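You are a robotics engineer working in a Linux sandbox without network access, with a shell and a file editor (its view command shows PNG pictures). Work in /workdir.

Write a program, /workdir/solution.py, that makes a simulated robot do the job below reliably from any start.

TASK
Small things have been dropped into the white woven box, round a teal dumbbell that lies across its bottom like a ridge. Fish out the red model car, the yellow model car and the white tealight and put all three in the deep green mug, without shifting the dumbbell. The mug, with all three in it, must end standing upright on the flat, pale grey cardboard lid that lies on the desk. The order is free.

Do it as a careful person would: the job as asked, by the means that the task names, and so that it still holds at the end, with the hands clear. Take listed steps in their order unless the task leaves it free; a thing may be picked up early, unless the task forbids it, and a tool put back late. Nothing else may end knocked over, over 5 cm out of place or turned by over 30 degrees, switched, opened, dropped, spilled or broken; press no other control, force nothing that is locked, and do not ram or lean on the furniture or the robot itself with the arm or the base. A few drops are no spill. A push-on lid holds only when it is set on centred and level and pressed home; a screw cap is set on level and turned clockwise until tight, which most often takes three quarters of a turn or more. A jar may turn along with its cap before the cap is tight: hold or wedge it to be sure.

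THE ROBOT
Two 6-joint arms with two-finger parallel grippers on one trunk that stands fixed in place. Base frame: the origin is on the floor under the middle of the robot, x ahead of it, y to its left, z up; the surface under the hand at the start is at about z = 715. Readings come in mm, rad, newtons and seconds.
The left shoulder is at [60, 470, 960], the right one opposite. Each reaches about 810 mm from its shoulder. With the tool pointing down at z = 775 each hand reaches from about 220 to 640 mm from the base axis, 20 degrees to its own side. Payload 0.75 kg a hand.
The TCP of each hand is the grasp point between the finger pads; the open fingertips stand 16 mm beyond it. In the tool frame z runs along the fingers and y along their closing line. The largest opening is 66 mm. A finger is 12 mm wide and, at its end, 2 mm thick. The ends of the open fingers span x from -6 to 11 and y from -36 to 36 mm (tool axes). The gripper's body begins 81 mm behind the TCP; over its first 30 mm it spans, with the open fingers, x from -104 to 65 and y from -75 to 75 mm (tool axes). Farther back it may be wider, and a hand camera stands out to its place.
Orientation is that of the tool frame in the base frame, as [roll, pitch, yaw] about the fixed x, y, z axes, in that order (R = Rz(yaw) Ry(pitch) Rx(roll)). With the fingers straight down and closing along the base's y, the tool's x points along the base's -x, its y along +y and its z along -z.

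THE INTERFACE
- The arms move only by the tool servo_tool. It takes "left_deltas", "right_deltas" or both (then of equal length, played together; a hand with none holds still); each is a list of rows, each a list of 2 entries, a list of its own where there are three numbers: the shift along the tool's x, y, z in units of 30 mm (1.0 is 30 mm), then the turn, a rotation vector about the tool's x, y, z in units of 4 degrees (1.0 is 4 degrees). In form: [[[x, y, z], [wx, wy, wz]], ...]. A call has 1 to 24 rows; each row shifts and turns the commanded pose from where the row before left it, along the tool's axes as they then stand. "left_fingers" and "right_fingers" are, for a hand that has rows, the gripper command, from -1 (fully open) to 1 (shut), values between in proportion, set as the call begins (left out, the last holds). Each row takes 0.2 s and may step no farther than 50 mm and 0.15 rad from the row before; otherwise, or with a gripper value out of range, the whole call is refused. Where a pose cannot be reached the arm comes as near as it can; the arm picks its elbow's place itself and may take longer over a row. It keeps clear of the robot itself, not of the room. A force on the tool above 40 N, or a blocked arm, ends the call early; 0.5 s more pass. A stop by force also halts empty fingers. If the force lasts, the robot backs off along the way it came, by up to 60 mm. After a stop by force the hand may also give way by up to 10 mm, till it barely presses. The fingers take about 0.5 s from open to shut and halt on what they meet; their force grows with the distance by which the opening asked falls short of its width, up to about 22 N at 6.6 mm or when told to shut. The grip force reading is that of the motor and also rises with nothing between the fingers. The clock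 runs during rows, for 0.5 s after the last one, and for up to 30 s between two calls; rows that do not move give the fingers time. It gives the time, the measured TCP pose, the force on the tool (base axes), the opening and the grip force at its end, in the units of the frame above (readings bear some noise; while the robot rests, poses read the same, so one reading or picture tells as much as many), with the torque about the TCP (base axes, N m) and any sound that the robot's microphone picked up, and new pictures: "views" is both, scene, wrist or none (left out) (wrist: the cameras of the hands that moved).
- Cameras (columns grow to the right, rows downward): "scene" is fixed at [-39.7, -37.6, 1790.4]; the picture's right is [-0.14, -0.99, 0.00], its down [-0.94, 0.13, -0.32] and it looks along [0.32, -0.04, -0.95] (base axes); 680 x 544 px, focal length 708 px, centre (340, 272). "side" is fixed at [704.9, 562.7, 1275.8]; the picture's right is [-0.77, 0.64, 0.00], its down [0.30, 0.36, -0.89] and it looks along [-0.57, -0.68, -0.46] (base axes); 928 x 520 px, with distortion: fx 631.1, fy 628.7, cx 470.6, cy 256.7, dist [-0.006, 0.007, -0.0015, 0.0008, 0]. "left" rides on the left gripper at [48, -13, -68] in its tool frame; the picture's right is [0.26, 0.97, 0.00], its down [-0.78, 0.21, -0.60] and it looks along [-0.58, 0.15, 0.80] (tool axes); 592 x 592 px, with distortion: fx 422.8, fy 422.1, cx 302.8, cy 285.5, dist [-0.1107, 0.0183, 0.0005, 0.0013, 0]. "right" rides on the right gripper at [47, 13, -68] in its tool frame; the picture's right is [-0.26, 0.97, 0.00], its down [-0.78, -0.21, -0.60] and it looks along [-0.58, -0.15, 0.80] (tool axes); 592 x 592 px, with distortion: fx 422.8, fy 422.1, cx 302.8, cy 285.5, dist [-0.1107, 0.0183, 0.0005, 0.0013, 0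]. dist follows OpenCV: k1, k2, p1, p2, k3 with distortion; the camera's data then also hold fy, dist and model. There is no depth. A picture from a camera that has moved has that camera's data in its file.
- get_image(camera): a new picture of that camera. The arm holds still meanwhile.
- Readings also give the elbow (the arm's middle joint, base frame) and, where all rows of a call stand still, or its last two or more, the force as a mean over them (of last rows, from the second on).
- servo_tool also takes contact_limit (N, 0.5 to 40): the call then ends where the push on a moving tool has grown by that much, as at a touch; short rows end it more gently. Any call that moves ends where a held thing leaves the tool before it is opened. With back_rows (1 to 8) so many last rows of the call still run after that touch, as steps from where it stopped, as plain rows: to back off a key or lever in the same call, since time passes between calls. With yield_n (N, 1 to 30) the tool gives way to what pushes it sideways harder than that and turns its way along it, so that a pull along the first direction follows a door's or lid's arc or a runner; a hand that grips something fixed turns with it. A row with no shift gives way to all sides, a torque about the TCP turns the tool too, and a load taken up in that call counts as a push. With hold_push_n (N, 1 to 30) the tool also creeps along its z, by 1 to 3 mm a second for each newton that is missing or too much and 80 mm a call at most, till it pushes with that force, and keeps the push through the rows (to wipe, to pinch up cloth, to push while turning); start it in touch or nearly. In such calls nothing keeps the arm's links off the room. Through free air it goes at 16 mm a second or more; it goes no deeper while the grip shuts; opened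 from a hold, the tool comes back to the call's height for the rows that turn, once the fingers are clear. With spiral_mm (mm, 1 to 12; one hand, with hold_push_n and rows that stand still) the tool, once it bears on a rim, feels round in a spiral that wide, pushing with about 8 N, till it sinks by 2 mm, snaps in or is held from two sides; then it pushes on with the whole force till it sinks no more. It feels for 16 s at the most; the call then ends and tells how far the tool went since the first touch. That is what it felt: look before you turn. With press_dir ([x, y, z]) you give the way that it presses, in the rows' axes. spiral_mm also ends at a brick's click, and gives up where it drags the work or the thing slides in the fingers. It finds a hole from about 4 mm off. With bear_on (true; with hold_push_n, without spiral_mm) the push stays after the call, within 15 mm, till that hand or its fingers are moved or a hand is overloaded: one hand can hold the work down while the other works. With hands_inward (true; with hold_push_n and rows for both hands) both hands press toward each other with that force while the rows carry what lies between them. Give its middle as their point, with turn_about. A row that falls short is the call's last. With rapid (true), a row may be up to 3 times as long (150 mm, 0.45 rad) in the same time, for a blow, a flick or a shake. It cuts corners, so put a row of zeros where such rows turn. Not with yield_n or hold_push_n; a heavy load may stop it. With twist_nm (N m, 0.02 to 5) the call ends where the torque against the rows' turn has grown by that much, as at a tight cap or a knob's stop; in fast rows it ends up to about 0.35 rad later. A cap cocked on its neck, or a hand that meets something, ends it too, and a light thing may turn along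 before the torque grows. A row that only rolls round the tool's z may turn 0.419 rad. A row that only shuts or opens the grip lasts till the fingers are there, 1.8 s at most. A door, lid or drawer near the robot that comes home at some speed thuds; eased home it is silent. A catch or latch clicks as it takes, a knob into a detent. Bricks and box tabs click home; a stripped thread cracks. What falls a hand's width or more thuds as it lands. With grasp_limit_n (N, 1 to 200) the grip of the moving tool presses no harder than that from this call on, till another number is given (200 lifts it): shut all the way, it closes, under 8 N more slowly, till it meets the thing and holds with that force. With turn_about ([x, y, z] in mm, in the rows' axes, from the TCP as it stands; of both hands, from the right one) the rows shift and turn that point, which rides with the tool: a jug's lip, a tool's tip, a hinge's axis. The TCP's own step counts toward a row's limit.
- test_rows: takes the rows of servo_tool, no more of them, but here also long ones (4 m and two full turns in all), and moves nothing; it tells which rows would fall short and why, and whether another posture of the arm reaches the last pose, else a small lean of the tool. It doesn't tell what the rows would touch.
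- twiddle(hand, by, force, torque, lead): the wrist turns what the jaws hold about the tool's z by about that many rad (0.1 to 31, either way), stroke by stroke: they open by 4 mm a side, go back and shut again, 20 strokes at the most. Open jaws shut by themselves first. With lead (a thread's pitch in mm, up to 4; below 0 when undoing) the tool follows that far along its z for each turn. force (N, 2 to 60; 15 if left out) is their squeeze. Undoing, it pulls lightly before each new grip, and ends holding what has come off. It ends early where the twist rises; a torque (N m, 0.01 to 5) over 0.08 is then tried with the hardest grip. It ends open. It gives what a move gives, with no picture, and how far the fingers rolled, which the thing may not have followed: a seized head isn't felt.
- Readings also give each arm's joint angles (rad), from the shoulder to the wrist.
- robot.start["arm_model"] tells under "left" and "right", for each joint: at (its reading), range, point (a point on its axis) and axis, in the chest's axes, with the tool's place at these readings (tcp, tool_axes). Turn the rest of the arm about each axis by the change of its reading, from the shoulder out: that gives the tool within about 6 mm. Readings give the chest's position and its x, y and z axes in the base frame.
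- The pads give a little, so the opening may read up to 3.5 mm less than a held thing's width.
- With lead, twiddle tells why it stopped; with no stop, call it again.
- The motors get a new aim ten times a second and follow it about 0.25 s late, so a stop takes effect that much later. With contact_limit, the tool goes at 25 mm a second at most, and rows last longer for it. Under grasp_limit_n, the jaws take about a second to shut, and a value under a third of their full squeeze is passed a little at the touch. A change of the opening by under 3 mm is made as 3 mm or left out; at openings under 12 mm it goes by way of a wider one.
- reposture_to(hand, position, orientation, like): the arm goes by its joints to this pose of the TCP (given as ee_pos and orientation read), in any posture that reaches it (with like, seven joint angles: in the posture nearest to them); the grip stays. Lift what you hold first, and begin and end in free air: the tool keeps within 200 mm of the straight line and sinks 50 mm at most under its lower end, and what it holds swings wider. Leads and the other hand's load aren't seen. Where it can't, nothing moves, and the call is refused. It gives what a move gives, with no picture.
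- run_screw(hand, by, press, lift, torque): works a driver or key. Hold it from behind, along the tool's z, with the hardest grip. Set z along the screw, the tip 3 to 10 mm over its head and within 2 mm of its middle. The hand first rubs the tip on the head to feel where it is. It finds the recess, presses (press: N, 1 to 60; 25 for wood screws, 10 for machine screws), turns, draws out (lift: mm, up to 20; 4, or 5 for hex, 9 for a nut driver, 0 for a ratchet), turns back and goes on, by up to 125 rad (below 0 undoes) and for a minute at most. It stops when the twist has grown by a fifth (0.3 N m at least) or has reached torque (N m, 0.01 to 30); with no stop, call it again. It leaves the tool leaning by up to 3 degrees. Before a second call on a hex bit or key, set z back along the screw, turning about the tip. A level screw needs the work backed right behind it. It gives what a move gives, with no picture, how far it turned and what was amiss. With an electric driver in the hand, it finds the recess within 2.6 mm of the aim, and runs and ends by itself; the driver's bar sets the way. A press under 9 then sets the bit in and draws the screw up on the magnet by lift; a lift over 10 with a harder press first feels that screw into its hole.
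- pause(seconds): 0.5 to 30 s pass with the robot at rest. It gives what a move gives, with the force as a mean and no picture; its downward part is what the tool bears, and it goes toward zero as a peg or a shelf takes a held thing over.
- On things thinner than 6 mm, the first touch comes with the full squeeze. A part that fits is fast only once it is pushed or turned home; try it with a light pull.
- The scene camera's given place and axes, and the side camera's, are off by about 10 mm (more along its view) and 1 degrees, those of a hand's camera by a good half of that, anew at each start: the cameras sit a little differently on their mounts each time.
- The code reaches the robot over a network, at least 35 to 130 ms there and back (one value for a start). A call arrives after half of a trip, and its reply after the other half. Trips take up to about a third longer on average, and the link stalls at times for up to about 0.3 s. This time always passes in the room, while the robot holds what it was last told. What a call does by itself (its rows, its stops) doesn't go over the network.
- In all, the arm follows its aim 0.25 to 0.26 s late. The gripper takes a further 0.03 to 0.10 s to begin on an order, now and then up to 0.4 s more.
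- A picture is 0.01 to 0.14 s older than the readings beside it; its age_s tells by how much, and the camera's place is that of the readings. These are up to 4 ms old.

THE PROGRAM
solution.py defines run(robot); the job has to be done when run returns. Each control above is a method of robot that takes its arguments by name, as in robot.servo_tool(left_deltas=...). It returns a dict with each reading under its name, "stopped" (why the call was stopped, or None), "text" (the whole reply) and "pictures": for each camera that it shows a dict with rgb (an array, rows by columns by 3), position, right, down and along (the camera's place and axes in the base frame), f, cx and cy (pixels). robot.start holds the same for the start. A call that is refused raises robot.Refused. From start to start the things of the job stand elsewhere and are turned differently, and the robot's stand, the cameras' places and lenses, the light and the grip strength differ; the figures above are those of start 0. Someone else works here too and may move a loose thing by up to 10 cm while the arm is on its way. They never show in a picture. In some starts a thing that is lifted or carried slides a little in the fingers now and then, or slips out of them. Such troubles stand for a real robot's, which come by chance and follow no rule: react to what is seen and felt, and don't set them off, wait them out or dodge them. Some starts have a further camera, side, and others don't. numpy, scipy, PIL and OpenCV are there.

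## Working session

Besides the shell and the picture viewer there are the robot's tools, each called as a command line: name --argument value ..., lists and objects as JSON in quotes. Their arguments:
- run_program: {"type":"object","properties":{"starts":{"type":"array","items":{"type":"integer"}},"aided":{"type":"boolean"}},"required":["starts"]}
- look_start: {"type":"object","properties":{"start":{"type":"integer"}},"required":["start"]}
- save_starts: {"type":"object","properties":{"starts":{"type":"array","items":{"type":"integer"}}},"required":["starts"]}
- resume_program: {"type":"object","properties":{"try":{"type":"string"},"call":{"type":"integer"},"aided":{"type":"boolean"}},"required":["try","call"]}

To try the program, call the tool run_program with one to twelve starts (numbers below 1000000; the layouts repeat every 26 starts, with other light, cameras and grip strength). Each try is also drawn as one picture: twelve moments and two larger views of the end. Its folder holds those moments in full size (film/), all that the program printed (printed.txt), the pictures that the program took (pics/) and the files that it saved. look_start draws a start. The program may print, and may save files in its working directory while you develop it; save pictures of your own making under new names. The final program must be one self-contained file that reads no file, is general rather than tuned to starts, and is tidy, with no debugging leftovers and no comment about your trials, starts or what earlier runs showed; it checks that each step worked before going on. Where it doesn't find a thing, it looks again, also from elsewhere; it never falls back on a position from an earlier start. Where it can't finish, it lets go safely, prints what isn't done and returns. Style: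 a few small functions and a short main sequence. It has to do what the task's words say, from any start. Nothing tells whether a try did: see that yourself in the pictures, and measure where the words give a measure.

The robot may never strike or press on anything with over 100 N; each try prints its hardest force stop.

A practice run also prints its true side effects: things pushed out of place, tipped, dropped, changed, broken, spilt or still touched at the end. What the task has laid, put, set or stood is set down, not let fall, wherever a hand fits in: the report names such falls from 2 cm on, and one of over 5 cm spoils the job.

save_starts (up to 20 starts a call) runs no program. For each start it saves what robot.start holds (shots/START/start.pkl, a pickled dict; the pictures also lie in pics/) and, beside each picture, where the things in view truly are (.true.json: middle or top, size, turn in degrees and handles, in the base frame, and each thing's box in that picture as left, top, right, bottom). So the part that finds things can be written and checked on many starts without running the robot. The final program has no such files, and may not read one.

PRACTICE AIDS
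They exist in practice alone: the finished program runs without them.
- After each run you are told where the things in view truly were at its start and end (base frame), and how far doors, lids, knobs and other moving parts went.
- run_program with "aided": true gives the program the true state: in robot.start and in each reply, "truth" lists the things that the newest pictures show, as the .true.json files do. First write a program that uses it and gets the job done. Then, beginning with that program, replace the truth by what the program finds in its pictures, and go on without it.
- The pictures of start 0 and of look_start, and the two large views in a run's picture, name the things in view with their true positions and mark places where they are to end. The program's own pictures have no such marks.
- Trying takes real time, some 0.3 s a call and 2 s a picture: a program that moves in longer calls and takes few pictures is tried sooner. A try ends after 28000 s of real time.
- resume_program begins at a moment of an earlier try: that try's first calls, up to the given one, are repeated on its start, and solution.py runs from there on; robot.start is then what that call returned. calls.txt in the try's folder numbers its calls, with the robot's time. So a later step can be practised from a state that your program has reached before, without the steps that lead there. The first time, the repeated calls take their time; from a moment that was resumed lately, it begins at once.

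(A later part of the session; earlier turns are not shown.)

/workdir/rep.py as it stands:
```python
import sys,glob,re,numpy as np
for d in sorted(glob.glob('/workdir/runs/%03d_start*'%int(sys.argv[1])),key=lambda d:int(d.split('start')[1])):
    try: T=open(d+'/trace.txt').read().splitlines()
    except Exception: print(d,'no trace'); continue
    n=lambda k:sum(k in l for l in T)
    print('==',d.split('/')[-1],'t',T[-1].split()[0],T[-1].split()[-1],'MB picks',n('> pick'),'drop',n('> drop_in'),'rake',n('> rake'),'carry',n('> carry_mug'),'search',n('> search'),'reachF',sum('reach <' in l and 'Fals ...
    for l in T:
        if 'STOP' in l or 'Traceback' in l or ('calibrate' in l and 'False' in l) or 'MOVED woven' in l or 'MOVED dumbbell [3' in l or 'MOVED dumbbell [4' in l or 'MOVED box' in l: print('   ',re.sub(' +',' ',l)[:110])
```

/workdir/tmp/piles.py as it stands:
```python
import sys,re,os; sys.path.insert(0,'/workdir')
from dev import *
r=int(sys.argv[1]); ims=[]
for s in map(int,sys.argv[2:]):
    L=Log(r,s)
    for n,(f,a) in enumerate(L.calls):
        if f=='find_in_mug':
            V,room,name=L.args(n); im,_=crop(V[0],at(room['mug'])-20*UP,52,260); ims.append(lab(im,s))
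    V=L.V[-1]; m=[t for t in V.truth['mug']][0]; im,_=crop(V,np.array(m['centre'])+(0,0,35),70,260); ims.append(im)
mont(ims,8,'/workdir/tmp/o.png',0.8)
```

run_program --starts '[132,134,137,138,141,145,146,147,148,149]' --aided true

```text
start 132: the program ran to its end; ended at 461 s after 273 calls; force stops 0; side effects: none; picture: runs/020_start132/film.png
truly, at the start (base frame, mm): model car middle [380.0, 230.0, 738.0], turned -90.0 degrees; mug middle [355.0, -79.0, 762.0], turned 150.0 degrees; model car middle [340.0, 70.0, 738.0], turned -90.0 degrees; tealight middle [420.0, 70.0, 731.0], turned -90.0 degrees; box lid middle [385.0, -249.0, 721.0], turned 88.0 degrees; dumbbell middle [380.0, 150.0, 756.0], turned 0.0 degrees; woven box middle [380.0, 150.0, 782.0], turned -90.0 degrees; model car rear wheels middle [340.0, 89.0, 729.0], turned to -0.0 degrees (shut 0.0, open 360.0); model car front wheels middle [340.0, 51.0, 729.0], turned to -0.0 degrees (shut 0.0, open 360.0); model car front wheels middle [380.0, 211.0, 729.0], turned to -0.0 degrees (shut 0.0, open 360.0); model car rear wheels middle [380.0, 249.0, 729.0], turned to -0.0 degrees (shut 0.0, open 360.0); timer dial middle [575.0, -15.0, 759.0], turned to 0.0 degrees (shut 0.0, open 270.0); massage ball middle [610.0, 140.0, 752.0], turned -90.0 degrees; massage ball middle [610.0, 220.0, 752.0], turned -90.0 degrees; stretch timer middle [570.0, -50.0, 733.0], turned -90.0 degrees; ball tray middle [610.0, 180.0, 730.0], turned -90.0 degrees
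truly, at the end (base frame, mm): model car middle [385.0, -251.0, 788.0], turned -3.0 degrees; mug middle [368.0, -241.0, 775.0], turned 151.0 degrees; model car middle [383.0, -250.0, 764.0], turned 178.0 degrees; tealight middle [397.0, -257.0, 743.0], turned -89.0 degrees; box lid middle [385.0, -249.0, 721.0], turned 88.0 degrees; dumbbell middle [380.0, 150.0, 756.0], turned 0.0 degrees; model car rear wheels middle [364.0, -250.0, 791.0], turned to -127.2 degrees (shut 0.0, open 360.0); model car front wheels middle [401.0, -252.0, 802.0], turned to -7.7 degrees (shut 0.0, open 360.0); model car rear wheels middle [403.0, -251.0, 761.0], turned to -6.6 degrees (shut 0.0, open 360.0); woven box middle [380.0, 150.0, 782.0], turned -90.0 degrees; left pedal middle [670.0, -638.0, 896.0], turned to -0.0 degrees (shut 0.0, open 360.0); dumbbell middle [630.0, 450.0, 741.0], turned -6.0 degrees; dumbbell middle [640.0, 350.0, 741.0], turned 5.0 degrees
truly, parts that move: model car rear wheels turns from 0 (shut) to 360 (open) degrees: -0 at the start, -0 to -0 on the way, 0 at the end; model car front wheels turns from 0 (shut) to 360 (open) degrees: -0 at the start, -0 to -0 on the way, 0 at the end; model car front wheels turns from 0 (shut) to 360 (open) degrees: -0 at the start, -0 to -0 on the way, 0 at the end; model car rear wheels turns from 0 (shut) to 360 (open) degrees: -0 at the start, -0 to -0 on the way, 0 at the end; timer dial turns from 0 (shut) to 270 (open) degrees: 0 at the start, 0 to 0 on the way, 0 at the end; start key slides from 0 (shut) to 2 (open) mm: -0 at the start, -0 to -0 on the way, -0 at the end; model car rear wheels turns from 0 (shut) to 360 (open) degrees: -0 at the start, -127.2 to 8.4 on the way, -127.2 at the end; model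 car front wheels turns from 0 (shut) to 360 (open) degrees: -0 at the start, -7.7 to 8.3 on the way, -7.7 at the end

start 134: the program ran to its end; ended at 399 s after 237 calls; force stops 0; side effects: none; picture: runs/020_start134/film.png
truly, at the start (base frame, mm): model car middle [380.0, 230.0, 738.0], turned -90.0 degrees; mug middle [320.0, -162.0, 762.0], turned -91.0 degrees; model car middle [340.0, 70.0, 738.0], turned -90.0 degrees; tealight middle [420.0, 70.0, 731.0], turned -90.0 degrees; box lid middle [364.0, -353.0, 721.0], turned 94.0 degrees; dumbbell middle [380.0, 150.0, 756.0], turned 0.0 degrees; woven box middle [380.0, 150.0, 782.0], turned -90.0 degrees; model car rear wheels middle [340.0, 89.0, 729.0], turned to -0.0 degrees (shut 0.0, open 360.0); model car front wheels middle [340.0, 51.0, 729.0], turned to -0.0 degrees (shut 0.0, open 360.0); model car front wheels middle [380.0, 211.0, 729.0], turned to -0.0 degrees (shut 0.0, open 360.0); model car rear wheels middle [380.0, 249.0, 729.0], turned to -0.0 degrees (shut 0.0, open 360.0); timer dial middle [574.0, -16.0, 759.0], turned to 0.0 degrees (shut 0.0, open 270.0); massage ball middle [610.0, 140.0, 752.0], turned -90.0 degrees; start key middle [557.0, -95.0, 751.0], slid to -0.0 (shut 0.0, open 2.0); stretch timer middle [570.0, -50.0, 733.0], turned -90.0 degrees; massage ball middle [610.0, 220.0, 752.0], turned -90.0 degrees
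truly, at the end (base frame, mm): model car middle [374.0, -347.0, 791.0], turned -98.0 degrees; mug middle [365.0, -367.0, 775.0], turned -92.0 degrees; model car middle [361.0, -345.0, 763.0], turned 79.0 degrees; tealight middle [371.0, -362.0, 743.0], turned -101.0 degrees; box lid middle [364.0, -353.0, 721.0], turned 94.0 degrees; dumbbell middle [380.0, 150.0, 756.0], turned 0.0 degrees; model car front wheels middle [366.0, -366.0, 794.0], turned to 1.8 degrees (shut 0.0, open 360.0); model car rear wheels middle [371.0, -333.0, 775.0], turned to 0.0 degrees (shut 0.0, open 360.0); woven box middle [380.0, 150.0, 782.0], turned -90.0 degrees; left pedal middle [670.0, -638.0, 896.0], turned to -0.0 degrees (shut 0.0, open 360.0); dumbbell middle [630.0, 450.0, 741.0], turned -6.0 degrees; dumbbell middle [640.0, 350.0, 741.0], turned 5.0 degrees
truly, parts that move: model car rear wheels turns from 0 (shut) to 360 (open) degrees: -0 at the start, -0 to -0 on the way, 0 at the end; model car front wheels turns from 0 (shut) to 360 (open) degrees: -0 at the start, -0 to -0 on the way, 0 at the end; model car front wheels turns from 0 (shut) to 360 (open) degrees: -0 at the start, -0 to -0 on the way, 0 at the end; model car rear wheels turns from 0 (shut) to 360 (open) degrees: -0 at the start, -0 to -0 on the way, 0 at the end; timer dial turns from 0 (shut) to 270 (open) degrees: 0 at the start, 0 to 0 on the way, 0 at the end; start key slides from 0 (shut) to 2 (open) mm: -0 at the start, -0 to -0 on the way, -0 at the end; model car rear wheels turns from 0 (shut) to 360 (open) degrees: -0 at the start, -0 to 7.7 on the way, 0 at the end; model car front wheels turns from 0 (shut) to 360 (open) degrees: -0 at the start, -0 to 4.3 on the way, 1.8 at the end

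start 137: the program ran to its end; ended at 378 s after 221 calls; force stops 0; side effects: none; picture: runs/020_start137/film.png
truly, at the start (base frame, mm): model car middle [380.0, 180.0, 738.0], turned -90.0 degrees; mug middle [396.0, -146.0, 762.0], turned 39.0 degrees; model car middle [340.0, 20.0, 738.0], turned -90.0 degrees; tealight middle [420.0, 20.0, 731.0], turned -90.0 degrees; box lid middle [358.0, -377.0, 721.0], turned -145.0 degrees; dumbbell middle [380.0, 100.0, 756.0], turned 0.0 degrees; woven box middle [380.0, 100.0, 782.0], turned -90.0 degrees; model car rear wheels middle [340.0, 39.0, 729.0], turned to -0.0 degrees (shut 0.0, open 360.0); model car front wheels middle [340.0, 1.0, 729.0], turned to -0.0 degrees (shut 0.0, open 360.0); model car front wheels middle [380.0, 161.0, 729.0], turned to -0.0 degrees (shut 0.0, open 360.0); model car rear wheels middle [380.0, 199.0, 729.0], turned to -0.0 degrees (shut 0.0, open 360.0); timer dial middle [574.0, -66.0, 759.0], turned to 0.0 degrees (shut 0.0, open 270.0); start key middle [557.0, -145.0, 751.0], slid to -0.0 (shut 0.0, open 2.0); stretch timer middle [570.0, -100.0, 733.0], turned -90.0 degrees; massage ball middle [610.0, 90.0, 752.0], turned -90.0 degrees
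truly, at the end (base frame, mm): model car middle [357.0, -380.0, 791.0], turned -55.0 degrees; mug middle [372.0, -371.0, 775.0], turned 34.0 degrees; model car middle [358.0, -380.0, 764.0], turned 59.0 degrees; tealight middle [349.0, -393.0, 743.0], turned -49.0 degrees; box lid middle [358.0, -377.0, 721.0], turned -145.0 degrees; dumbbell middle [380.0, 100.0, 756.0], turned 0.0 degrees; model car front wheels middle [369.0, -397.0, 788.0], turned to 121.6 degrees (shut 0.0, open 360.0); model car rear wheels middle [348.0, -367.0, 777.0], turned to -48.2 degrees (shut 0.0, open 360.0); model car rear wheels middle [348.0, -398.0, 760.0], turned to 12.4 degrees (shut 0.0, open 360.0); model car front wheels middle [366.0, -366.0, 750.0], turned to 273.8 degrees (shut 0.0, open 360.0); dumbbell middle [630.0, 400.0, 741.0], turned -6.0 degrees; left pedal middle [670.0, -688.0, 896.0], turned to -0.0 degrees (shut 0.0, open 360.0); woven box middle [380.0, 100.0, 782.0], turned -90.0 degrees
truly, parts that move: model car rear wheels turns from 0 (shut) to 360 (open) degrees: -0 at the start, -0 to -0 on the way, -0 at the end; model car front wheels turns from 0 (shut) to 360 (open) degrees: -0 at the start, -0 to -0 on the way, -0 at the end; model car front wheels turns from 0 (shut) to 360 (open) degrees: -0 at the start, -0.3 to -0 on the way, -0.3 at the end; model car rear wheels turns from 0 (shut) to 360 (open) degrees: -0 at the start, -0 to -0 on the way, 0 at the end; timer dial turns from 0 (shut) to 270 (open) degrees: 0 at the start, 0 to 0 on the way, 0 at the end; start key slides from 0 (shut) to 2 (open) mm: -0 at the start, -0 to -0 on the way, -0 at the end; model car rear wheels turns from 0 (shut) to 360 (open) degrees: -0 at the start,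 -0.5 to 24.2 on the way, 12.4 at the end; model car front wheels turns from 0 (shut) to 360 (open) degrees: -0 at the start, -0 to -0 on the way, -0 at the end

start 138: the program ran to its end; ended at 368 s after 213 calls; force stops 0; side effects: none; picture: runs/020_start138/film.png
truly, at the start (base frame, mm): model car middle [430.0, 230.0, 738.0], turned -90.0 degrees; mug middle [349.0, -132.0, 762.0], turned -76.0 degrees; model car middle [390.0, 70.0, 738.0], turned -90.0 degrees; tealight middle [470.0, 70.0, 731.0], turned -90.0 degrees; box lid middle [413.0, -311.0, 721.0], turned 85.0 degrees; dumbbell middle [430.0, 150.0, 756.0], turned 0.0 degrees; model car front wheels middle [390.0, 51.0, 729.0], turned to -0.0 degrees (shut 0.0, open 360.0); woven box middle [430.0, 150.0, 782.0], turned -90.0 degrees; model car rear wheels middle [390.0, 89.0, 729.0], turned to -0.0 degrees (shut 0.0, open 360.0); start key middle [607.0, -95.0, 751.0], slid to -0.0 (shut 0.0, open 2.0); model car front wheels middle [430.0, 211.0, 729.0], turned to -0.0 degrees (shut 0.0, open 360.0); timer dial middle [624.0, -16.0, 759.0], turned to 0.0 degrees (shut 0.0, open 270.0); stretch timer middle [620.0, -50.0, 733.0], turned -90.0 degrees
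truly, at the end (base frame, mm): model car middle [410.0, -312.0, 789.0], turned -46.0 degrees; mug middle [416.0, -329.0, 775.0], turned -72.0 degrees; model car middle [410.0, -311.0, 764.0], turned 134.0 degrees; tealight middle [419.0, -324.0, 743.0], turned -59.0 degrees; box lid middle [413.0, -311.0, 721.0], turned 85.0 degrees; dumbbell middle [430.0, 150.0, 756.0], turned 0.0 degrees; model car front wheels middle [424.0, -327.0, 783.0], turned to 5.4 degrees (shut 0.0, open 360.0); model car rear wheels middle [424.0, -326.0, 761.0], turned to 5.6 degrees (shut 0.0, open 360.0); woven box middle [430.0, 150.0, 782.0], turned -90.0 degrees
truly, parts that move: model car front wheels turns from 0 (shut) to 360 (open) degrees: -0 at the start, -0 to -0 on the way, 0 at the end; model car rear wheels turns from 0 (shut) to 360 (open) degrees: -0 at the start, -83.4 to 5.6 on the way, 5.6 at the end; start key slides from 0 (shut) to 2 (open) mm: -0 at the start, -0 to -0 on the way, -0 at the end; model car front wheels turns from 0 (shut) to 360 (open) degrees: -0 at the start, -0 to -0 on the way, 0 at the end; timer dial turns from 0 (shut) to 270 (open) degrees: 0 at the start, 0 to 0 on the way, 0 at the end; model car front wheels turns from 0 (shut) to 360 (open) degrees: -0 at the start, -0 to 5.4 on the way, 5.4 at the end; model car rear wheels turns from 0 (shut) to 360 (open) degrees: -0 at the start, -0 to -0 on the way, 0 at the end; model car rear wheels turns from 0 (shut) to 360 (open) degrees: -0 at the start, -0 to -0 on the way, 0 at the end

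start 141: the program ran to its end; ended at 355 s after 208 calls; force stops 0; side effects: none; picture: runs/020_start141/film.png
truly, at the start (base frame, mm): model car middle [380.0, 180.0, 738.0], turned -90.0 degrees; mug middle [326.0, -141.0, 762.0], turned -120.0 degrees; model car middle [340.0, 20.0, 738.0], turned -90.0 degrees; tealight middle [420.0, 20.0, 731.0], turned -90.0 degrees; box lid middle [354.0, -328.0, 721.0], turned 90.0 degrees; dumbbell middle [380.0, 100.0, 756.0], turned 0.0 degrees; start key middle [557.0, -145.0, 751.0], slid to -0.0 (shut 0.0, open 2.0); woven box middle [380.0, 100.0, 782.0], turned -90.0 degrees; model car front wheels middle [340.0, 1.0, 729.0], turned to -0.0 degrees (shut 0.0, open 360.0); timer dial middle [574.0, -66.0, 759.0], turned to 0.0 degrees (shut 0.0, open 270.0); stretch timer middle [570.0, -100.0, 733.0], turned -90.0 degrees; model car rear wheels middle [340.0, 39.0, 729.0], turned to -0.0 degrees (shut 0.0, open 360.0); model car front wheels middle [380.0, 161.0, 729.0], turned to -0.0 degrees (shut 0.0, open 360.0); hourglass middle [685.0, -205.0, 777.0], turned -90.0 degrees; model car rear wheels middle [380.0, 199.0, 729.0], turned to -0.0 degrees (shut 0.0, open 360.0); massage ball middle [610.0, 90.0, 752.0], turned -90.0 degrees
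truly, at the end (base frame, mm): model car middle [354.0, -328.0, 790.0], turned -19.0 degrees; mug middle [344.0, -343.0, 775.0], turned -119.0 degrees; model car middle [353.0, -327.0, 763.0], turned -114.0 degrees; tealight middle [367.0, -331.0, 743.0], turned -95.0 degrees; box lid middle [354.0, -328.0, 721.0], turned 90.0 degrees; dumbbell middle [380.0, 100.0, 756.0], turned 0.0 degrees; model car front wheels middle [345.0, -344.0, 772.0], turned to 22.3 degrees (shut 0.0, open 360.0); model car rear wheels middle [336.0, -319.0, 783.0], turned to -138.0 degrees (shut 0.0, open 360.0); model car front wheels middle [372.0, -331.0, 779.0], turned to 330.4 degrees (shut 0.0, open 360.0); model car rear wheels middle [361.0, -309.0, 772.0], turned to -64.6 degrees (shut 0.0, open 360.0); dumbbell middle [630.0, 400.0, 741.0], turned -6.0 degrees; left pedal middle [670.0, -688.0, 896.0], turned to -0.0 degrees (shut 0.0, open 360.0)
truly, parts that move: start key slides from 0 (shut) to 2 (open) mm: -0 at the start, -0 to -0 on the way, -0 at the end; model car front wheels turns from 0 (shut) to 360 (open) degrees: -0 at the start, -0 to -0 on the way, -0 at the end; timer dial turns from 0 (shut) to 270 (open) degrees: 0 at the start, 0 to 0 on the way, 0 at the end; model car rear wheels turns from 0 (shut) to 360 (open) degrees: -0 at the start, -0 to -0 on the way, -0 at the end; model car front wheels turns from 0 (shut) to 360 (open) degrees: -0 at the start, -0 to -0 on the way, -0 at the end; model car rear wheels turns from 0 (shut) to 360 (open) degrees: -0 at the start, -4.3 to -0 on the way, -4.3 at the end; model car rear wheels turns from 0 (shut) to 360 (open) degrees: -0 at the start, -0 to -0 on the way, -0 at the end; model car front wheels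 turns from 0 (shut) to 360 (open) degrees: -0 at the start, -8.9 to -0 on the way, -8.9 at the end

start 145: the program ran to its end; ended at 367 s after 234 calls; force stops 0; side effects: none; picture: runs/020_start145/film.png
truly, at the start (base frame, mm): model car middle [380.0, 330.0, 738.0], turned -90.0 degrees; mug middle [317.0, -1.0, 762.0], turned 27.0 degrees; model car middle [340.0, 170.0, 738.0], turned -90.0 degrees; tealight middle [420.0, 170.0, 731.0], turned -90.0 degrees; box lid middle [333.0, -296.0, 721.0], turned -143.0 degrees; dumbbell middle [380.0, 250.0, 756.0], turned 0.0 degrees; woven box middle [380.0, 250.0, 782.0], turned -90.0 degrees; model car rear wheels middle [340.0, 189.0, 729.0], turned to -0.0 degrees (shut 0.0, open 360.0); model car front wheels middle [340.0, 151.0, 729.0], turned to -0.0 degrees (shut 0.0, open 360.0); model car front wheels middle [380.0, 311.0, 729.0], turned to -0.0 degrees (shut 0.0, open 360.0); model car rear wheels middle [380.0, 349.0, 729.0], turned to -0.0 degrees (shut 0.0, open 360.0); timer dial middle [575.0, 84.0, 759.0], turned to 0.0 degrees (shut 0.0, open 270.0); massage ball middle [610.0, 240.0, 752.0], turned -90.0 degrees; massage ball middle [610.0, 320.0, 752.0], turned -90.0 degrees; stretch timer middle [570.0, 50.0, 733.0], turned -90.0 degrees; start key middle [557.0, 5.0, 751.0], slid to -0.0 (shut 0.0, open 2.0)
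truly, at the end (base frame, mm): model car middle [334.0, -295.0, 791.0], turned 23.0 degrees; mug middle [351.0, -285.0, 775.0], turned 27.0 degrees; model car middle [334.0, -296.0, 765.0], turned -150.0 degrees; tealight middle [344.0, -281.0, 743.0], turned -116.0 degrees; box lid middle [333.0, -296.0, 721.0], turned -143.0 degrees; dumbbell middle [380.0, 250.0, 756.0], turned 0.0 degrees; model car rear wheels middle [319.0, -300.0, 777.0], turned to -26.3 degrees (shut 0.0, open 360.0); model car front wheels middle [352.0, -285.0, 788.0], turned to -18.4 degrees (shut 0.0, open 360.0); model car front wheels middle [322.0, -301.0, 748.0], turned to 454.5 degrees (shut 0.0, open 360.0); model car rear wheels middle [351.0, -284.0, 765.0], turned to -146.3 degrees (shut 0.0, open 360.0); woven box middle [380.0, 250.0, 782.0], turned -90.0 degrees; left pedal middle [670.0, -538.0, 896.0], turned to -0.0 degrees (shut 0.0, open 360.0); massage ball middle [610.0, 320.0, 752.0], turned -90.0 degrees; dumbbell middle [630.0, 550.0, 741.0], turned -6.0 degrees; dumbbell middle [640.0, 450.0, 741.0], turned 5.0 degrees
truly, parts that move: model car rear wheels turns from 0 (shut) to 360 (open) degrees: -0 at the start, -0 to -0 on the way, 0 at the end; model car front wheels turns from 0 (shut) to 360 (open) degrees: -0 at the start, -0 to -0 on the way, 0 at the end; model car front wheels turns from 0 (shut) to 360 (open) degrees: -0 at the start, -0 to -0 on the way, -0 at the end; model car rear wheels turns from 0 (shut) to 360 (open) degrees: -0 at the start, -0 to -0 on the way, -0 at the end; timer dial turns from 0 (shut) to 270 (open) degrees: 0 at the start, 0 to 0 on the way, 0 at the end; start key slides from 0 (shut) to 2 (open) mm: -0 at the start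, -0 to -0 on the way, -0 at the end; left pedal turns from 0 (shut) to 360 (open) degrees: -0 at the start, -0 to -0 on the way, -0 at the end; model car rear wheels turns from 0 (shut) to 360 (open) degrees: 0 at the start, -151.9 to 0 on the way, -146.4 at the end

start 146: the program ran to its end; ended at 536 s after 324 calls; force stops 0; side effects: none; picture: runs/020_start146/film.png
truly, at the start (base frame, mm): model car middle [430.0, 280.0, 738.0], turned -90.0 degrees; mug middle [369.0, -40.0, 762.0], turned 22.0 degrees; model car middle [390.0, 120.0, 738.0], turned -90.0 degrees; tealight middle [470.0, 120.0, 731.0], turned -90.0 degrees; box lid middle [411.0, -359.0, 721.0], turned 32.0 degrees; dumbbell middle [430.0, 200.0, 756.0], turned 0.0 degrees; woven box middle [430.0, 200.0, 782.0], turned -90.0 degrees; model car front wheels middle [390.0, 101.0, 729.0], turned to -0.0 degrees (shut 0.0, open 360.0); model car rear wheels middle [390.0, 139.0, 729.0], turned to -0.0 degrees (shut 0.0, open 360.0); model car front wheels middle [430.0, 261.0, 729.0], turned to -0.0 degrees (shut 0.0, open 360.0); model car rear wheels middle [430.0, 299.0, 729.0], turned to -0.0 degrees (shut 0.0, open 360.0); timer dial middle [625.0, 35.0, 759.0], turned to 0.0 degrees (shut 0.0, open 270.0); start key middle [607.0, -45.0, 751.0], slid to -0.0 (shut 0.0, open 2.0); stretch timer middle [620.0, 0.0, 733.0], turned -90.0 degrees; massage ball middle [660.0, 190.0, 752.0], turned -90.0 degrees; massage ball middle [660.0, 270.0, 752.0], turned -90.0 degrees
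truly, at the end (base frame, mm): model car middle [403.0, -356.0, 792.0], turned -70.0 degrees; mug middle [424.0, -352.0, 775.0], turned 20.0 degrees; model car middle [412.0, -362.0, 768.0], turned 143.0 degrees; tealight middle [410.0, -359.0, 743.0], turned -108.0 degrees; box lid middle [411.0, -359.0, 721.0], turned 32.0 degrees; dumbbell middle [430.0, 200.0, 756.0], turned 0.0 degrees; model car front wheels middle [412.0, -375.0, 794.0], turned to -55.6 degrees (shut 0.0, open 360.0); model car rear wheels middle [420.0, -368.0, 786.0], turned to -459.2 degrees (shut 0.0, open 360.0); model car rear wheels middle [401.0, -343.0, 775.0], turned to -118.9 degrees (shut 0.0, open 360.0); model car front wheels middle [395.0, -349.0, 765.0], turned to 170.5 degrees (shut 0.0, open 360.0); woven box middle [430.0, 200.0, 782.0], turned -90.0 degrees; left pedal middle [720.0, -588.0, 896.0], turned to -0.0 degrees (shut 0.0, open 360.0)
truly, parts that move: model car front wheels turns from 0 (shut) to 360 (open) degrees: -0 at the start, -0 to -0 on the way, 0 at the end; model car rear wheels turns from 0 (shut) to 360 (open) degrees: -0 at the start, -0 to -0 on the way, 0 at the end; model car front wheels turns from 0 (shut) to 360 (open) degrees: -0 at the start, -0 to -0 on the way, 0 at the end; model car rear wheels turns from 0 (shut) to 360 (open) degrees: -0 at the start, -0 to -0 on the way, 0 at the end; timer dial turns from 0 (shut) to 270 (open) degrees: 0 at the start, 0 to 0 on the way, 0 at the end; start key slides from 0 (shut) to 2 (open) mm: -0 at the start, -0 to -0 on the way, -0 at the end; model car front wheels turns from 0 (shut) to 360 (open) degrees: -0 at the start, -51.6 to 200.7 on the way, -51.6 at the end; model car rear wheels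 turns from 0 (shut) to 360 (open) degrees: -0 at the start, -385.6 to -0 on the way, -2.9 at the end

start 147: the program ran to its end; ended at 537 s after 313 calls; force stops 0; side effects: none; picture: runs/020_start147/film.png
truly, at the start (base frame, mm): model car middle [330.0, 180.0, 738.0], turned -90.0 degrees; mug middle [331.0, -155.0, 762.0], turned 0.0 degrees; model car middle [290.0, 20.0, 738.0], turned -90.0 degrees; tealight middle [370.0, 20.0, 731.0], turned -90.0 degrees; box lid middle [317.0, -377.0, 721.0], turned 141.0 degrees; dumbbell middle [330.0, 100.0, 756.0], turned 0.0 degrees; woven box middle [330.0, 100.0, 782.0], turned -90.0 degrees; model car rear wheels middle [290.0, 39.0, 729.0], turned to -0.0 degrees (shut 0.0, open 360.0); model car front wheels middle [290.0, 1.0, 729.0], turned to -0.0 degrees (shut 0.0, open 360.0); model car front wheels middle [330.0, 161.0, 729.0], turned to -0.0 degrees (shut 0.0, open 360.0); timer dial middle [525.0, -65.0, 759.0], turned to 0.0 degrees (shut 0.0, open 270.0); model car rear wheels middle [330.0, 199.0, 729.0], turned to -0.0 degrees (shut 0.0, open 360.0); massage ball middle [560.0, 90.0, 752.0], turned -90.0 degrees; stretch timer middle [520.0, -100.0, 733.0], turned -90.0 degrees; start key middle [507.0, -145.0, 751.0], slid to -0.0 (shut 0.0, open 2.0); massage ball middle [560.0, 170.0, 752.0], turned -90.0 degrees
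truly, at the end (base frame, mm): model car middle [303.0, -370.0, 783.0], turned -3.0 degrees; mug middle [337.0, -373.0, 775.0], turned -2.0 degrees; model car middle [329.0, -379.0, 782.0], turned 167.0 degrees; tealight middle [305.0, -372.0, 743.0], turned 107.0 degrees; box lid middle [317.0, -377.0, 721.0], turned 141.0 degrees; dumbbell middle [330.0, 100.0, 756.0], turned 0.0 degrees; model car front wheels middle [310.0, -375.0, 802.0], turned to -7.6 degrees (shut 0.0, open 360.0); model car rear wheels middle [342.0, -384.0, 798.0], turned to -148.7 degrees (shut 0.0, open 360.0); model car rear wheels middle [310.0, -375.0, 764.0], turned to 4.4 degrees (shut 0.0, open 360.0); model car front wheels middle [332.0, -382.0, 762.0], turned to 93.7 degrees (shut 0.0, open 360.0); dumbbell middle [580.0, 400.0, 741.0], turned -6.0 degrees; left pedal middle [620.0, -688.0, 896.0], turned to -0.0 degrees (shut 0.0, open 360.0); dumbbell middle [590.0, 300.0, 741.0], turned 5.0 degrees; face cloth middle [611.0, -421.0, 718.0], its own corners [[456.0, -263.0, 718.0], [453.0, -565.0, 718.0], [757.0, -573.0, 718.0], [759.0, -271.0, 718.0]], 100% lying open; woven box middle [330.0, 100.0, 782.0], turned -90.0 degrees
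truly, parts that move: model car rear wheels turns from 0 (shut) to 360 (open) degrees: -0 at the start, -0 to -0 on the way, 0 at the end; model car front wheels turns from 0 (shut) to 360 (open) degrees: -0 at the start, -0 to -0 on the way, 0 at the end; model car front wheels turns from 0 (shut) to 360 (open) degrees: -0 at the start, -0 to -0 on the way, 0 at the end; timer dial turns from 0 (shut) to 270 (open) degrees: 0 at the start, 0 to 0 on the way, 0 at the end; model car rear wheels turns from 0 (shut) to 360 (open) degrees: -0 at the start, -0 to -0 on the way, 0 at the end; start key slides from 0 (shut) to 2 (open) mm: -0 at the start, -0 to -0 on the way, -0 at the end; model car rear wheels turns from 0 (shut) to 360 (open) degrees: -0 at the start, -148.7 to 14.7 on the way, -148.7 at the end; left pedal turns from 0 (shut) to 360 (open) degrees: -0 at the start, -0 to -0 on the way, -0 at the end

start 148: the program ran to its end; ended at 376 s after 234 calls; force stops 0; side effects: none; picture: runs/020_start148/film.png
truly, at the start (base frame, mm): model car middle [380.0, 230.0, 738.0], turned -90.0 degrees; mug middle [300.0, -103.0, 762.0], turned -146.0 degrees; model car middle [340.0, 70.0, 738.0], turned -90.0 degrees; tealight middle [420.0, 70.0, 731.0], turned -90.0 degrees; box lid middle [349.0, -415.0, 721.0], turned 122.0 degrees; dumbbell middle [380.0, 150.0, 756.0], turned 0.0 degrees; woven box middle [380.0, 150.0, 782.0], turned -90.0 degrees; model car rear wheels middle [340.0, 89.0, 729.0], turned to -0.0 degrees (shut 0.0, open 360.0); model car front wheels middle [340.0, 51.0, 729.0], turned to -0.0 degrees (shut 0.0, open 360.0); model car front wheels middle [380.0, 211.0, 729.0], turned to -0.0 degrees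 (shut 0.0, open 360.0); model car rear wheels middle [380.0, 249.0, 729.0], turned to -0.0 degrees (shut 0.0, open 360.0); timer dial middle [574.0, -16.0, 759.0], turned to 0.0 degrees (shut 0.0, open 270.0); start key middle [557.0, -95.0, 751.0], slid to -0.0 (shut 0.0, open 2.0); massage ball middle [610.0, 140.0, 752.0], turned -90.0 degrees; stretch timer middle [570.0, -50.0, 733.0], turned -90.0 degrees; massage ball middle [610.0, 220.0, 752.0], turned -90.0 degrees
truly, at the end (base frame, mm): model car middle [348.0, -405.0, 788.0], turned -25.0 degrees; mug middle [331.0, -425.0, 775.0], turned -158.0 degrees; model car middle [357.0, -431.0, 766.0], turned 153.0 degrees; tealight middle [335.0, -421.0, 751.0], turned 32.0 degrees; box lid middle [349.0, -415.0, 721.0], turned 122.0 degrees; dumbbell middle [380.0, 150.0, 756.0], turned 0.0 degrees; model car front wheels middle [363.0, -418.0, 797.0], turned to -32.5 degrees (shut 0.0, open 360.0); model car rear wheels middle [364.0, -438.0, 785.0], turned to 50.1 degrees (shut 0.0, open 360.0); model car rear wheels middle [338.0, -407.0, 770.0], turned to -372.2 degrees (shut 0.0, open 360.0); model car front wheels middle [363.0, -437.0, 747.0], turned to 96.2 degrees (shut 0.0, open 360.0); woven box middle [380.0, 150.0, 782.0], turned -90.0 degrees; left pedal middle [670.0, -638.0, 896.0], turned to -0.0 degrees (shut 0.0, open 360.0); dumbbell middle [630.0, 450.0, 741.0], turned -6.0 degrees; dumbbell middle [640.0, 350.0, 741.0], turned 5.0 degrees
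truly, parts that move: model car rear wheels turns from 0 (shut) to 360 (open) degrees: -0 at the start, -0 to -0 on the way, 0 at the end; model car front wheels turns from 0 (shut) to 360 (open) degrees: -0 at the start, -0 to -0 on the way, 0 at the end; model car front wheels turns from 0 (shut) to 360 (open) degrees: -0 at the start, -0 to -0 on the way, 0 at the end; model car rear wheels turns from 0 (shut) to 360 (open) degrees: -0 at the start, -0 to -0 on the way, 0 at the end; timer dial turns from 0 (shut) to 270 (open) degrees: 0 at the start, 0 to 0 on the way, 0 at the end; start key slides from 0 (shut) to 2 (open) mm: -0 at the start, -0 to -0 on the way, -0 at the end; model car rear wheels turns from 0 (shut) to 360 (open) degrees: -0 at the start, -0 to 48.7 on the way, 48.7 at the end; model car front wheels turns from 0 (shut) to 360 (open) degrees: -0 at the start, -32.6 to -0 on the way, -32.6 at the end

start 149: the program ran to its end; ended at 627 s after 364 calls; force stops 0; side effects: none; picture: runs/020_start149/film.png
truly, at the start (base frame, mm): model car middle [380.0, 230.0, 738.0], turned -90.0 degrees; mug middle [401.0, -84.0, 762.0], turned -155.0 degrees; model car middle [340.0, 70.0, 738.0], turned -90.0 degrees; tealight middle [420.0, 70.0, 731.0], turned -90.0 degrees; box lid middle [330.0, -285.0, 721.0], turned 2.0 degrees; dumbbell middle [380.0, 150.0, 756.0], turned 0.0 degrees; woven box middle [380.0, 150.0, 782.0], turned -90.0 degrees; model car rear wheels middle [340.0, 89.0, 729.0], turned to -0.0 degrees (shut 0.0, open 360.0); model car front wheels middle [340.0, 51.0, 729.0], turned to -0.0 degrees (shut 0.0, open 360.0); model car front wheels middle [380.0, 211.0, 729.0], turned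 to -0.0 degrees (shut 0.0, open 360.0); model car rear wheels middle [380.0, 249.0, 729.0], turned to -0.0 degrees (shut 0.0, open 360.0); timer dial middle [574.0, -16.0, 759.0], turned to 0.0 degrees (shut 0.0, open 270.0); massage ball middle [610.0, 140.0, 752.0], turned -90.0 degrees; stretch timer middle [570.0, -50.0, 733.0], turned -90.0 degrees; start key middle [557.0, -95.0, 751.0], slid to -0.0 (shut 0.0, open 2.0); massage ball middle [610.0, 220.0, 752.0], turned -90.0 degrees
truly, at the end (base frame, mm): model car middle [346.0, -293.0, 783.0], turned 157.0 degrees; mug middle [316.0, -288.0, 775.0], turned -153.0 degrees; model car middle [325.0, -272.0, 783.0], turned -10.0 degrees; tealight middle [334.0, -283.0, 743.0], turned -56.0 degrees; box lid middle [330.0, -285.0, 721.0], turned 2.0 degrees; dumbbell middle [380.0, 149.0, 756.0], turned 0.0 degrees; model car rear wheels middle [338.0, -289.0, 802.0], turned to 335.2 degrees (shut 0.0, open 360.0); model car rear wheels middle [333.0, -277.0, 802.0], turned to -116.2 degrees (shut 0.0, open 360.0); model car front wheels middle [338.0, -289.0, 764.0], turned to -56.7 degrees (shut 0.0, open 360.0); model car front wheels middle [333.0, -277.0, 764.0], turned to -445.9 degrees (shut 0.0, open 360.0); woven box middle [380.0, 149.0, 782.0], turned -90.0 degrees; left pedal middle [670.0, -638.0, 896.0], turned to -0.0 degrees (shut 0.0, open 360.0); dumbbell middle [640.0, 350.0, 741.0], turned 5.0 degrees
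truly, parts that move: model car rear wheels turns from 0 (shut) to 360 (open) degrees: -0 at the start, -0 to -0 on the way, 0 at the end; model car front wheels turns from 0 (shut) to 360 (open) degrees: -0 at the start, -0 to -0 on the way, 0 at the end; model car front wheels turns from 0 (shut) to 360 (open) degrees: -0 at the start, -0 to -0 on the way, 0 at the end; model car rear wheels turns from 0 (shut) to 360 (open) degrees: -0 at the start, -0 to -0 on the way, 0 at the end; timer dial turns from 0 (shut) to 270 (open) degrees: 0 at the start, 0 to 0 on the way, 0 at the end; start key slides from 0 (shut) to 2 (open) mm: -0 at the start, -0 to -0 on the way, -0 at the end; model car rear wheels turns from 0 (shut) to 360 (open) degrees: -0 at the start, -0 to 12.7 on the way, 12.7 at the end; model car front wheels turns from 0 (shut) to 360 (open) degrees: -0 at the start, -0 to -0 on the way, -0 at the end
```

```bash
cd /workdir && cp -r src tmp/src_ctx6b; python rep.py 20; python tmp/piles.py 20 132 134 137 138 141 145 146 147 148 149
```

```text
== 020_start132 t 461 317 MB picks 6 drop 3 rake 0 carry 1 search 7 reachF 2 recheckNone 1 
     272 !! STOP stopped in row 5 (left hand): the held thing left the tool; the commanded pose is now the measure
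     306 !! STOP stopped in row 1 (left hand): the held thing left the tool; the commanded pose is now the measure
== 020_start134 t 399 313 MB picks 4 drop 3 rake 0 carry 1 search 5 reachF 1 recheckNone 0 
== 020_start137 t 378 315 MB picks 3 drop 3 rake 0 carry 1 search 4 reachF 0 recheckNone 0 
== 020_start138 t 368 317 MB picks 3 drop 3 rake 0 carry 1 search 4 reachF 0 recheckNone 0 
== 020_start141 t 355 313 MB picks 3 drop 3 rake 0 carry 1 search 4 reachF 0 recheckNone 0 
== 020_start145 t 367 310 MB picks 4 drop 3 rake 0 carry 1 search 5 reachF 0 recheckNone 1 
== 020_start146 t 536 314 MB picks 5 drop 3 rake 2 carry 1 search 8 reachF 1 recheckNone 1 
     268 !! STOP stopped in row 6 (left hand): the held thing left the tool; the commanded pose is now the measure
== 020_start147 t 537 313 MB picks 4 drop 3 rake 3 carry 1 search 8 reachF 1 recheckNone 1 
== 020_start148 t 376 316 MB picks 4 drop 3 rake 0 carry 1 search 5 reachF 1 recheckNone 0 
== 020_start149 t 627 315 MB picks 5 drop 4 rake 3 carry 1 search 8 reachF 0 recheckNone 2 
```

View /workdir/tmp/o.png

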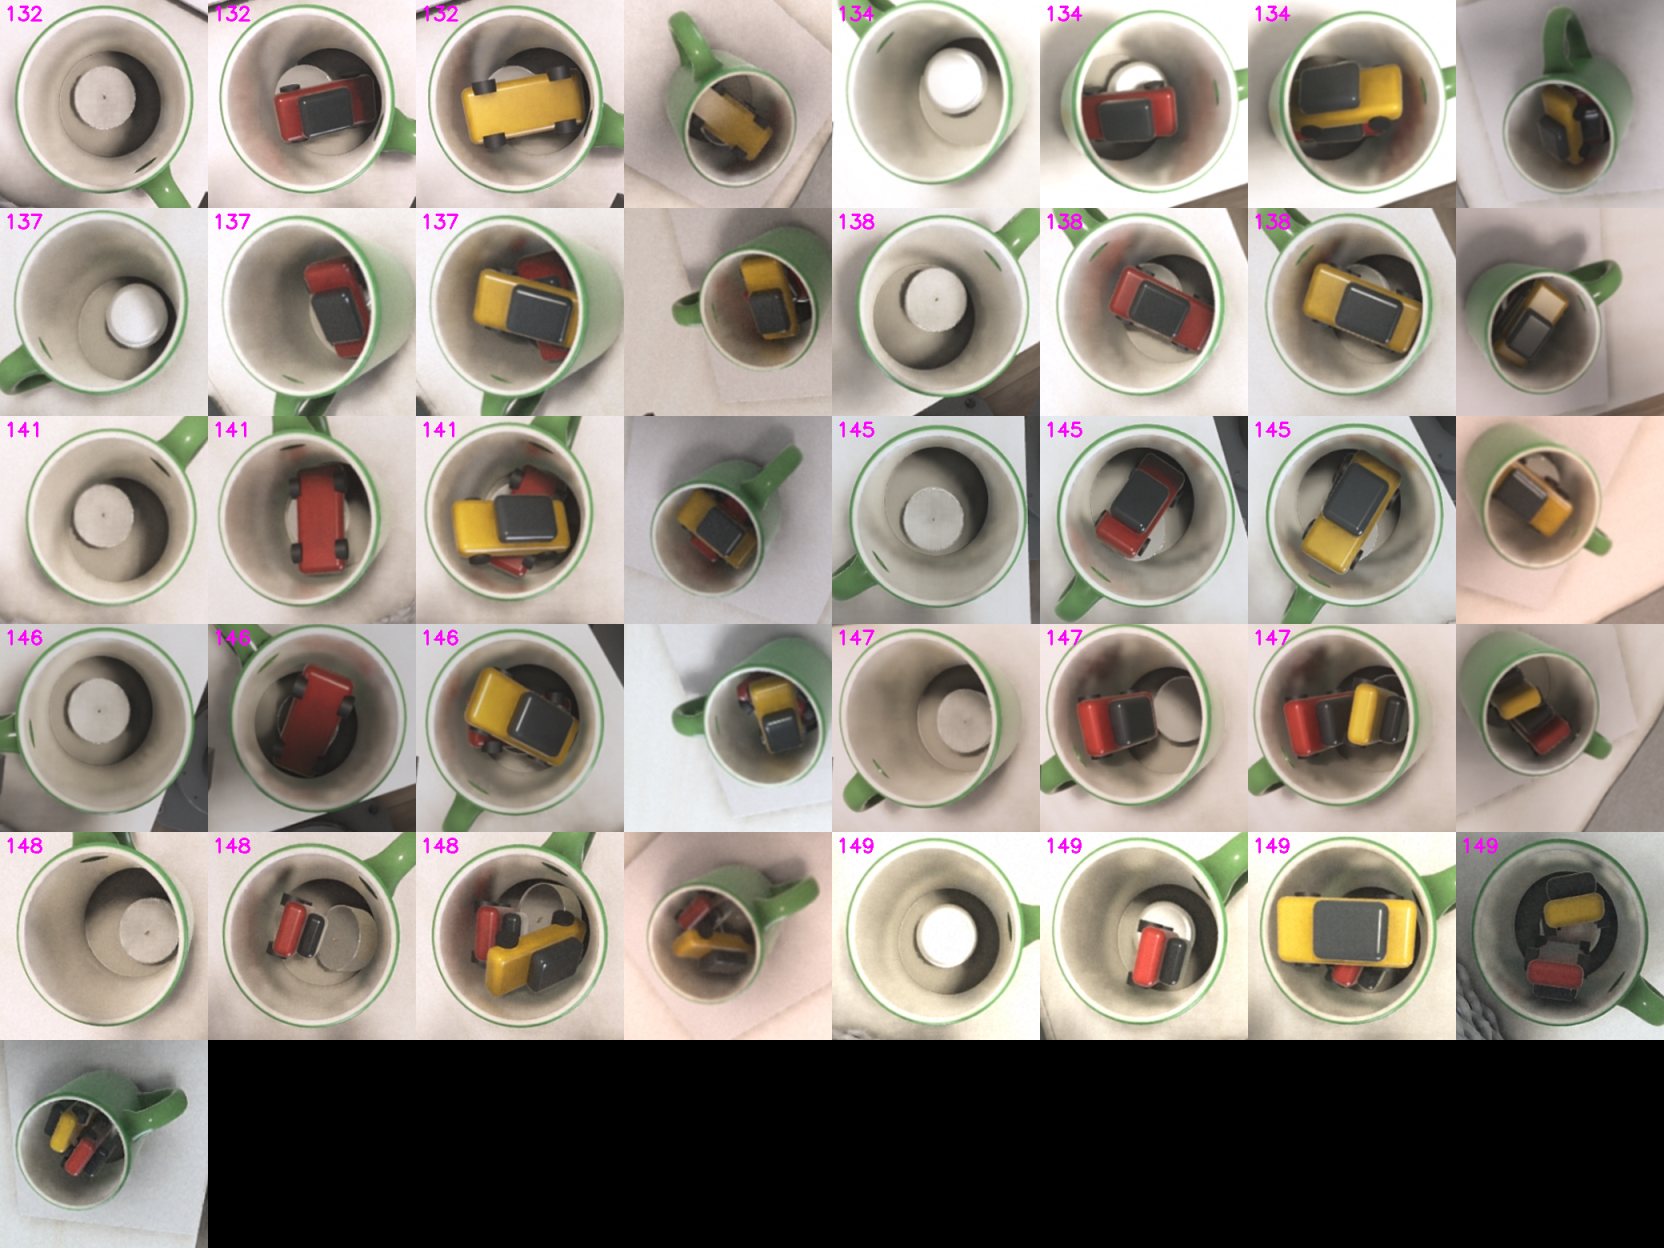

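```bash
cd /workdir && f(){ echo "=== $1"; grep "> pick\|< pick\|False err\|STOP\|MOVED\|-> None .*TRUE\|> rake\|grip 0\|plan_grasp#[0-9]* L\|plan_rake#[0-9]* L" runs/020_start$1/trace.txt | grep -v "< rake\|< survey\|carry_mug\|stand_on" | awk -v a=$2 -v b=$3 '$1>=a && $1<=b' | sed -e 's/  */ /g' -e 's/\. / /g' -e 's/\.\]/]/g' -e 's/\[ /[/g' -e 's/ TRUE.*//' -e 's/stopped in row.*hand): //' | grep -v "> pick\|< pick -> <" | cut -c1-125; }; f 132 100 350; f 134 100 300;  f 148 100 290
```

```text
=== 132
 125 grip 0 -> 37.8 at [413.1 73 743.9] lag [-1.6 0.9 -6.8]
 126 ** MOVED tealight [420 70 731] [417 71 756] yaw -89.0 tilt 0
 158 plan_grasp#16 L red car -> (<[339.2 74.7 745.6] y89 l12,17> 50.75 3.03) 1s 
 169 ** MOVED model car [340 70 738] [389 72 738] yaw -92.0 tilt 0
 170 ** MOVED model car [389 72 738] [397 73 738] yaw -92.0 tilt 0
 171 recheck#18 v31 red car -> None 0s
 171 < pick -> None 0s
 187 plan_grasp#20 L red car -> (<[394.7 78 745.5] y87 l-1,18> 54.94 2.10) 0s 
 212 grip 0 -> 26.9 at [394.3 78.9 743.2] lag [1.1 0.4 -3.6]
 214 ** MOVED model car [397 73 738] [399 71 767] yaw -92.0 tilt 1
 230 ** MOVED tealight [374 -91 730] [384 -95 730] yaw -90.0 tilt 0
 254 plan_grasp#30 L yellow car -> (<[380.2 225.8 744.5] y-91 l-1,-16> 52.34 1.75) 0s 
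 268 grip 0 -> 26.9 at [379.1 224.8 741.6] lag [0.2 0.8 -2.7]
 270 ** MOVED model car [380 230 738] [383 229 769] yaw -91.0 tilt 0
 272 !! STOP the held thing left the tool; the commanded pose is now the measured one call 153
 272 ** MOVED model car [383 229 769] [440 221 734] yaw -134.0 tilt 180
 272 reach <[380.6 224.8 910 ] y-91 l-1,-16> False err [-0.1 2.1 -32.4] lag [0 0 0] n 1 w 0.0
 272 < pick -> None 0s
 288 plan_grasp#34 L yellow car -> (<[434.7 218.8 753.7] y-113 l-21,-7> 52.83 14.59) 1s 
 304 ** MOVED model car [440 221 734] [446 223 735] yaw -114.0 tilt 175
 304 grip 0 -> 28.3 at [436.7 216.5 753.9] lag [-0.2 -0.1 -4.6]
 305 ** MOVED model car [446 223 735] [447 219 744] yaw -119.0 tilt 158
 306 !! STOP the held thing left the tool; the commanded pose is now the measured one call 176
 306 ** MOVED model car [447 219 744] [444 229 734] yaw -127.0 tilt 180
 306 reach <[436.2 216.2 910 ] y-113 l-21,-7> False err [-1 0.7 -121.6] lag [0 0 0] n 1 w 0.0
 306 < pick -> None 0s
 323 plan_grasp#38 L yellow car -> (<[436.5 225.4 749.7] y-110 l-24,-13> 57.34 9.61) 1s 
 341 grip 0 -> 28.8 at [436.2 226.4 748.7] lag [-3.7 1.5 -6.9]
 342 ** MOVED model car [444 229 734] [441 227 761] yaw -116.0 tilt 173
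=== 134
 111 ** MOVED tealight [420 70 731] [399 90 731] yaw -90.0 tilt 0
 112 ** MOVED tealight [399 90 731] [398 86 737] yaw -90.0 tilt 21
 113 reach <[417.4 78.2 750.4] y91 l-10,11> False err [1.1 -9 7.3] lag [0.2 13.9 -18.2] n 2 w 52.1
 113 < pick -> None 0s
 115 ** MOVED tealight [398 86 737] [401 100 731] yaw -90.0 tilt 0
 131 plan_grasp#11 L tealight -> (<[399.6 102.9 743.2] y73 l-1,-4> 51.50 5.80) 1s 
 146 grip 0 -> 36.5 at [401.2 105.1 739.8] lag [-0.8 1 -4.9]
 147 ** MOVED tealight [401 100 731] [401 99 762] yaw -90.0 tilt 0
 185 plan_grasp#21 L red car -> (<[342.4 73.7 744.9] y90 l10,21> 51.88 4.04) 1s 
 209 grip 0 -> 27.4 at [341.9 74.7 743.1] lag [0.5 2.2 -6.3]
 210 ** MOVED model car [340 70 738] [343 69 769] yaw -94.0 tilt 3
 234 ** MOVED tealight [319 -154 730] [326 -157 730] yaw -100.0 tilt 180
 254 plan_grasp#31 L yellow car -> (<[378.2 225 743.2] y-90 l1,-16> 57.50 0.66) 1s 
 271 grip 0 -> 27.0 at [381.2 224.1 743.2] lag [-0.2 2.8 -6.4]
 272 ** MOVED model car [380 230 738] [380 231 765] yaw -90.0 tilt 0
=== 148
 115 ** MOVED tealight [420 70 731] [388 34 731] yaw -93.0 tilt 0
 120 grip 0 -> 0.0 at [418 73.7 742.2] lag [0.4 2.3 -5.4]
 120 < pick -> None 0s
 135 plan_grasp#11 L tealight -> (<[389.2 35.4 743.9] y-106 l8,26> 47.83 12.23) 1s 
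 151 grip 0 -> 36.5 at [390.3 36.2 742.9] lag [0 3.3 -6 ]
 153 ** MOVED tealight [388 34 731] [388 37 756] yaw -93.0 tilt 0
 154 ** MOVED tealight [388 37 756] [389 35 763] yaw -94.0 tilt 0
 163 reach <[312 -93.3 863.3] y-56 l-13,19> False err [0 3.3 -7.5] lag [1.3 -1.3 20.3] n 3 w 36.5
 196 plan_grasp#24 L red car -> (<[345.4 71.4 744.1] y89 l9,18> 55.46 4.24) 1s 
 216 ** MOVED model car [340 70 738] [344 69 738] yaw -92.0 tilt 1
 216 grip 0 -> 27.6 at [345.9 71.8 744.1] lag [-3.6 6.5 -7.5]
 218 ** MOVED model car [344 69 738] [344 70 763] yaw -92.0 tilt 2
 230 ** MOVED tealight [312 -81 730] [301 -89 740] yaw 51.0 tilt 43
 247 plan_grasp#34 L yellow car -> (<[380.4 223.9 743.2] y-91 l-1,-17> 48.61 0.71) 1s 
 266 grip 0 -> 26.9 at [382.7 223.1 743.1] lag [-1.1 4.4 -4.4]
 268 ** MOVED model car [380 230 738] [382 230 766] yaw -89.0 tilt 1
 282 ** MOVED model car [324 -97 753] [327 -102 753] yaw 156.0 tilt 89
 282 ** MOVED tealight [301 -89 740] [303 -98 739] yaw 46.0 tilt 36
```

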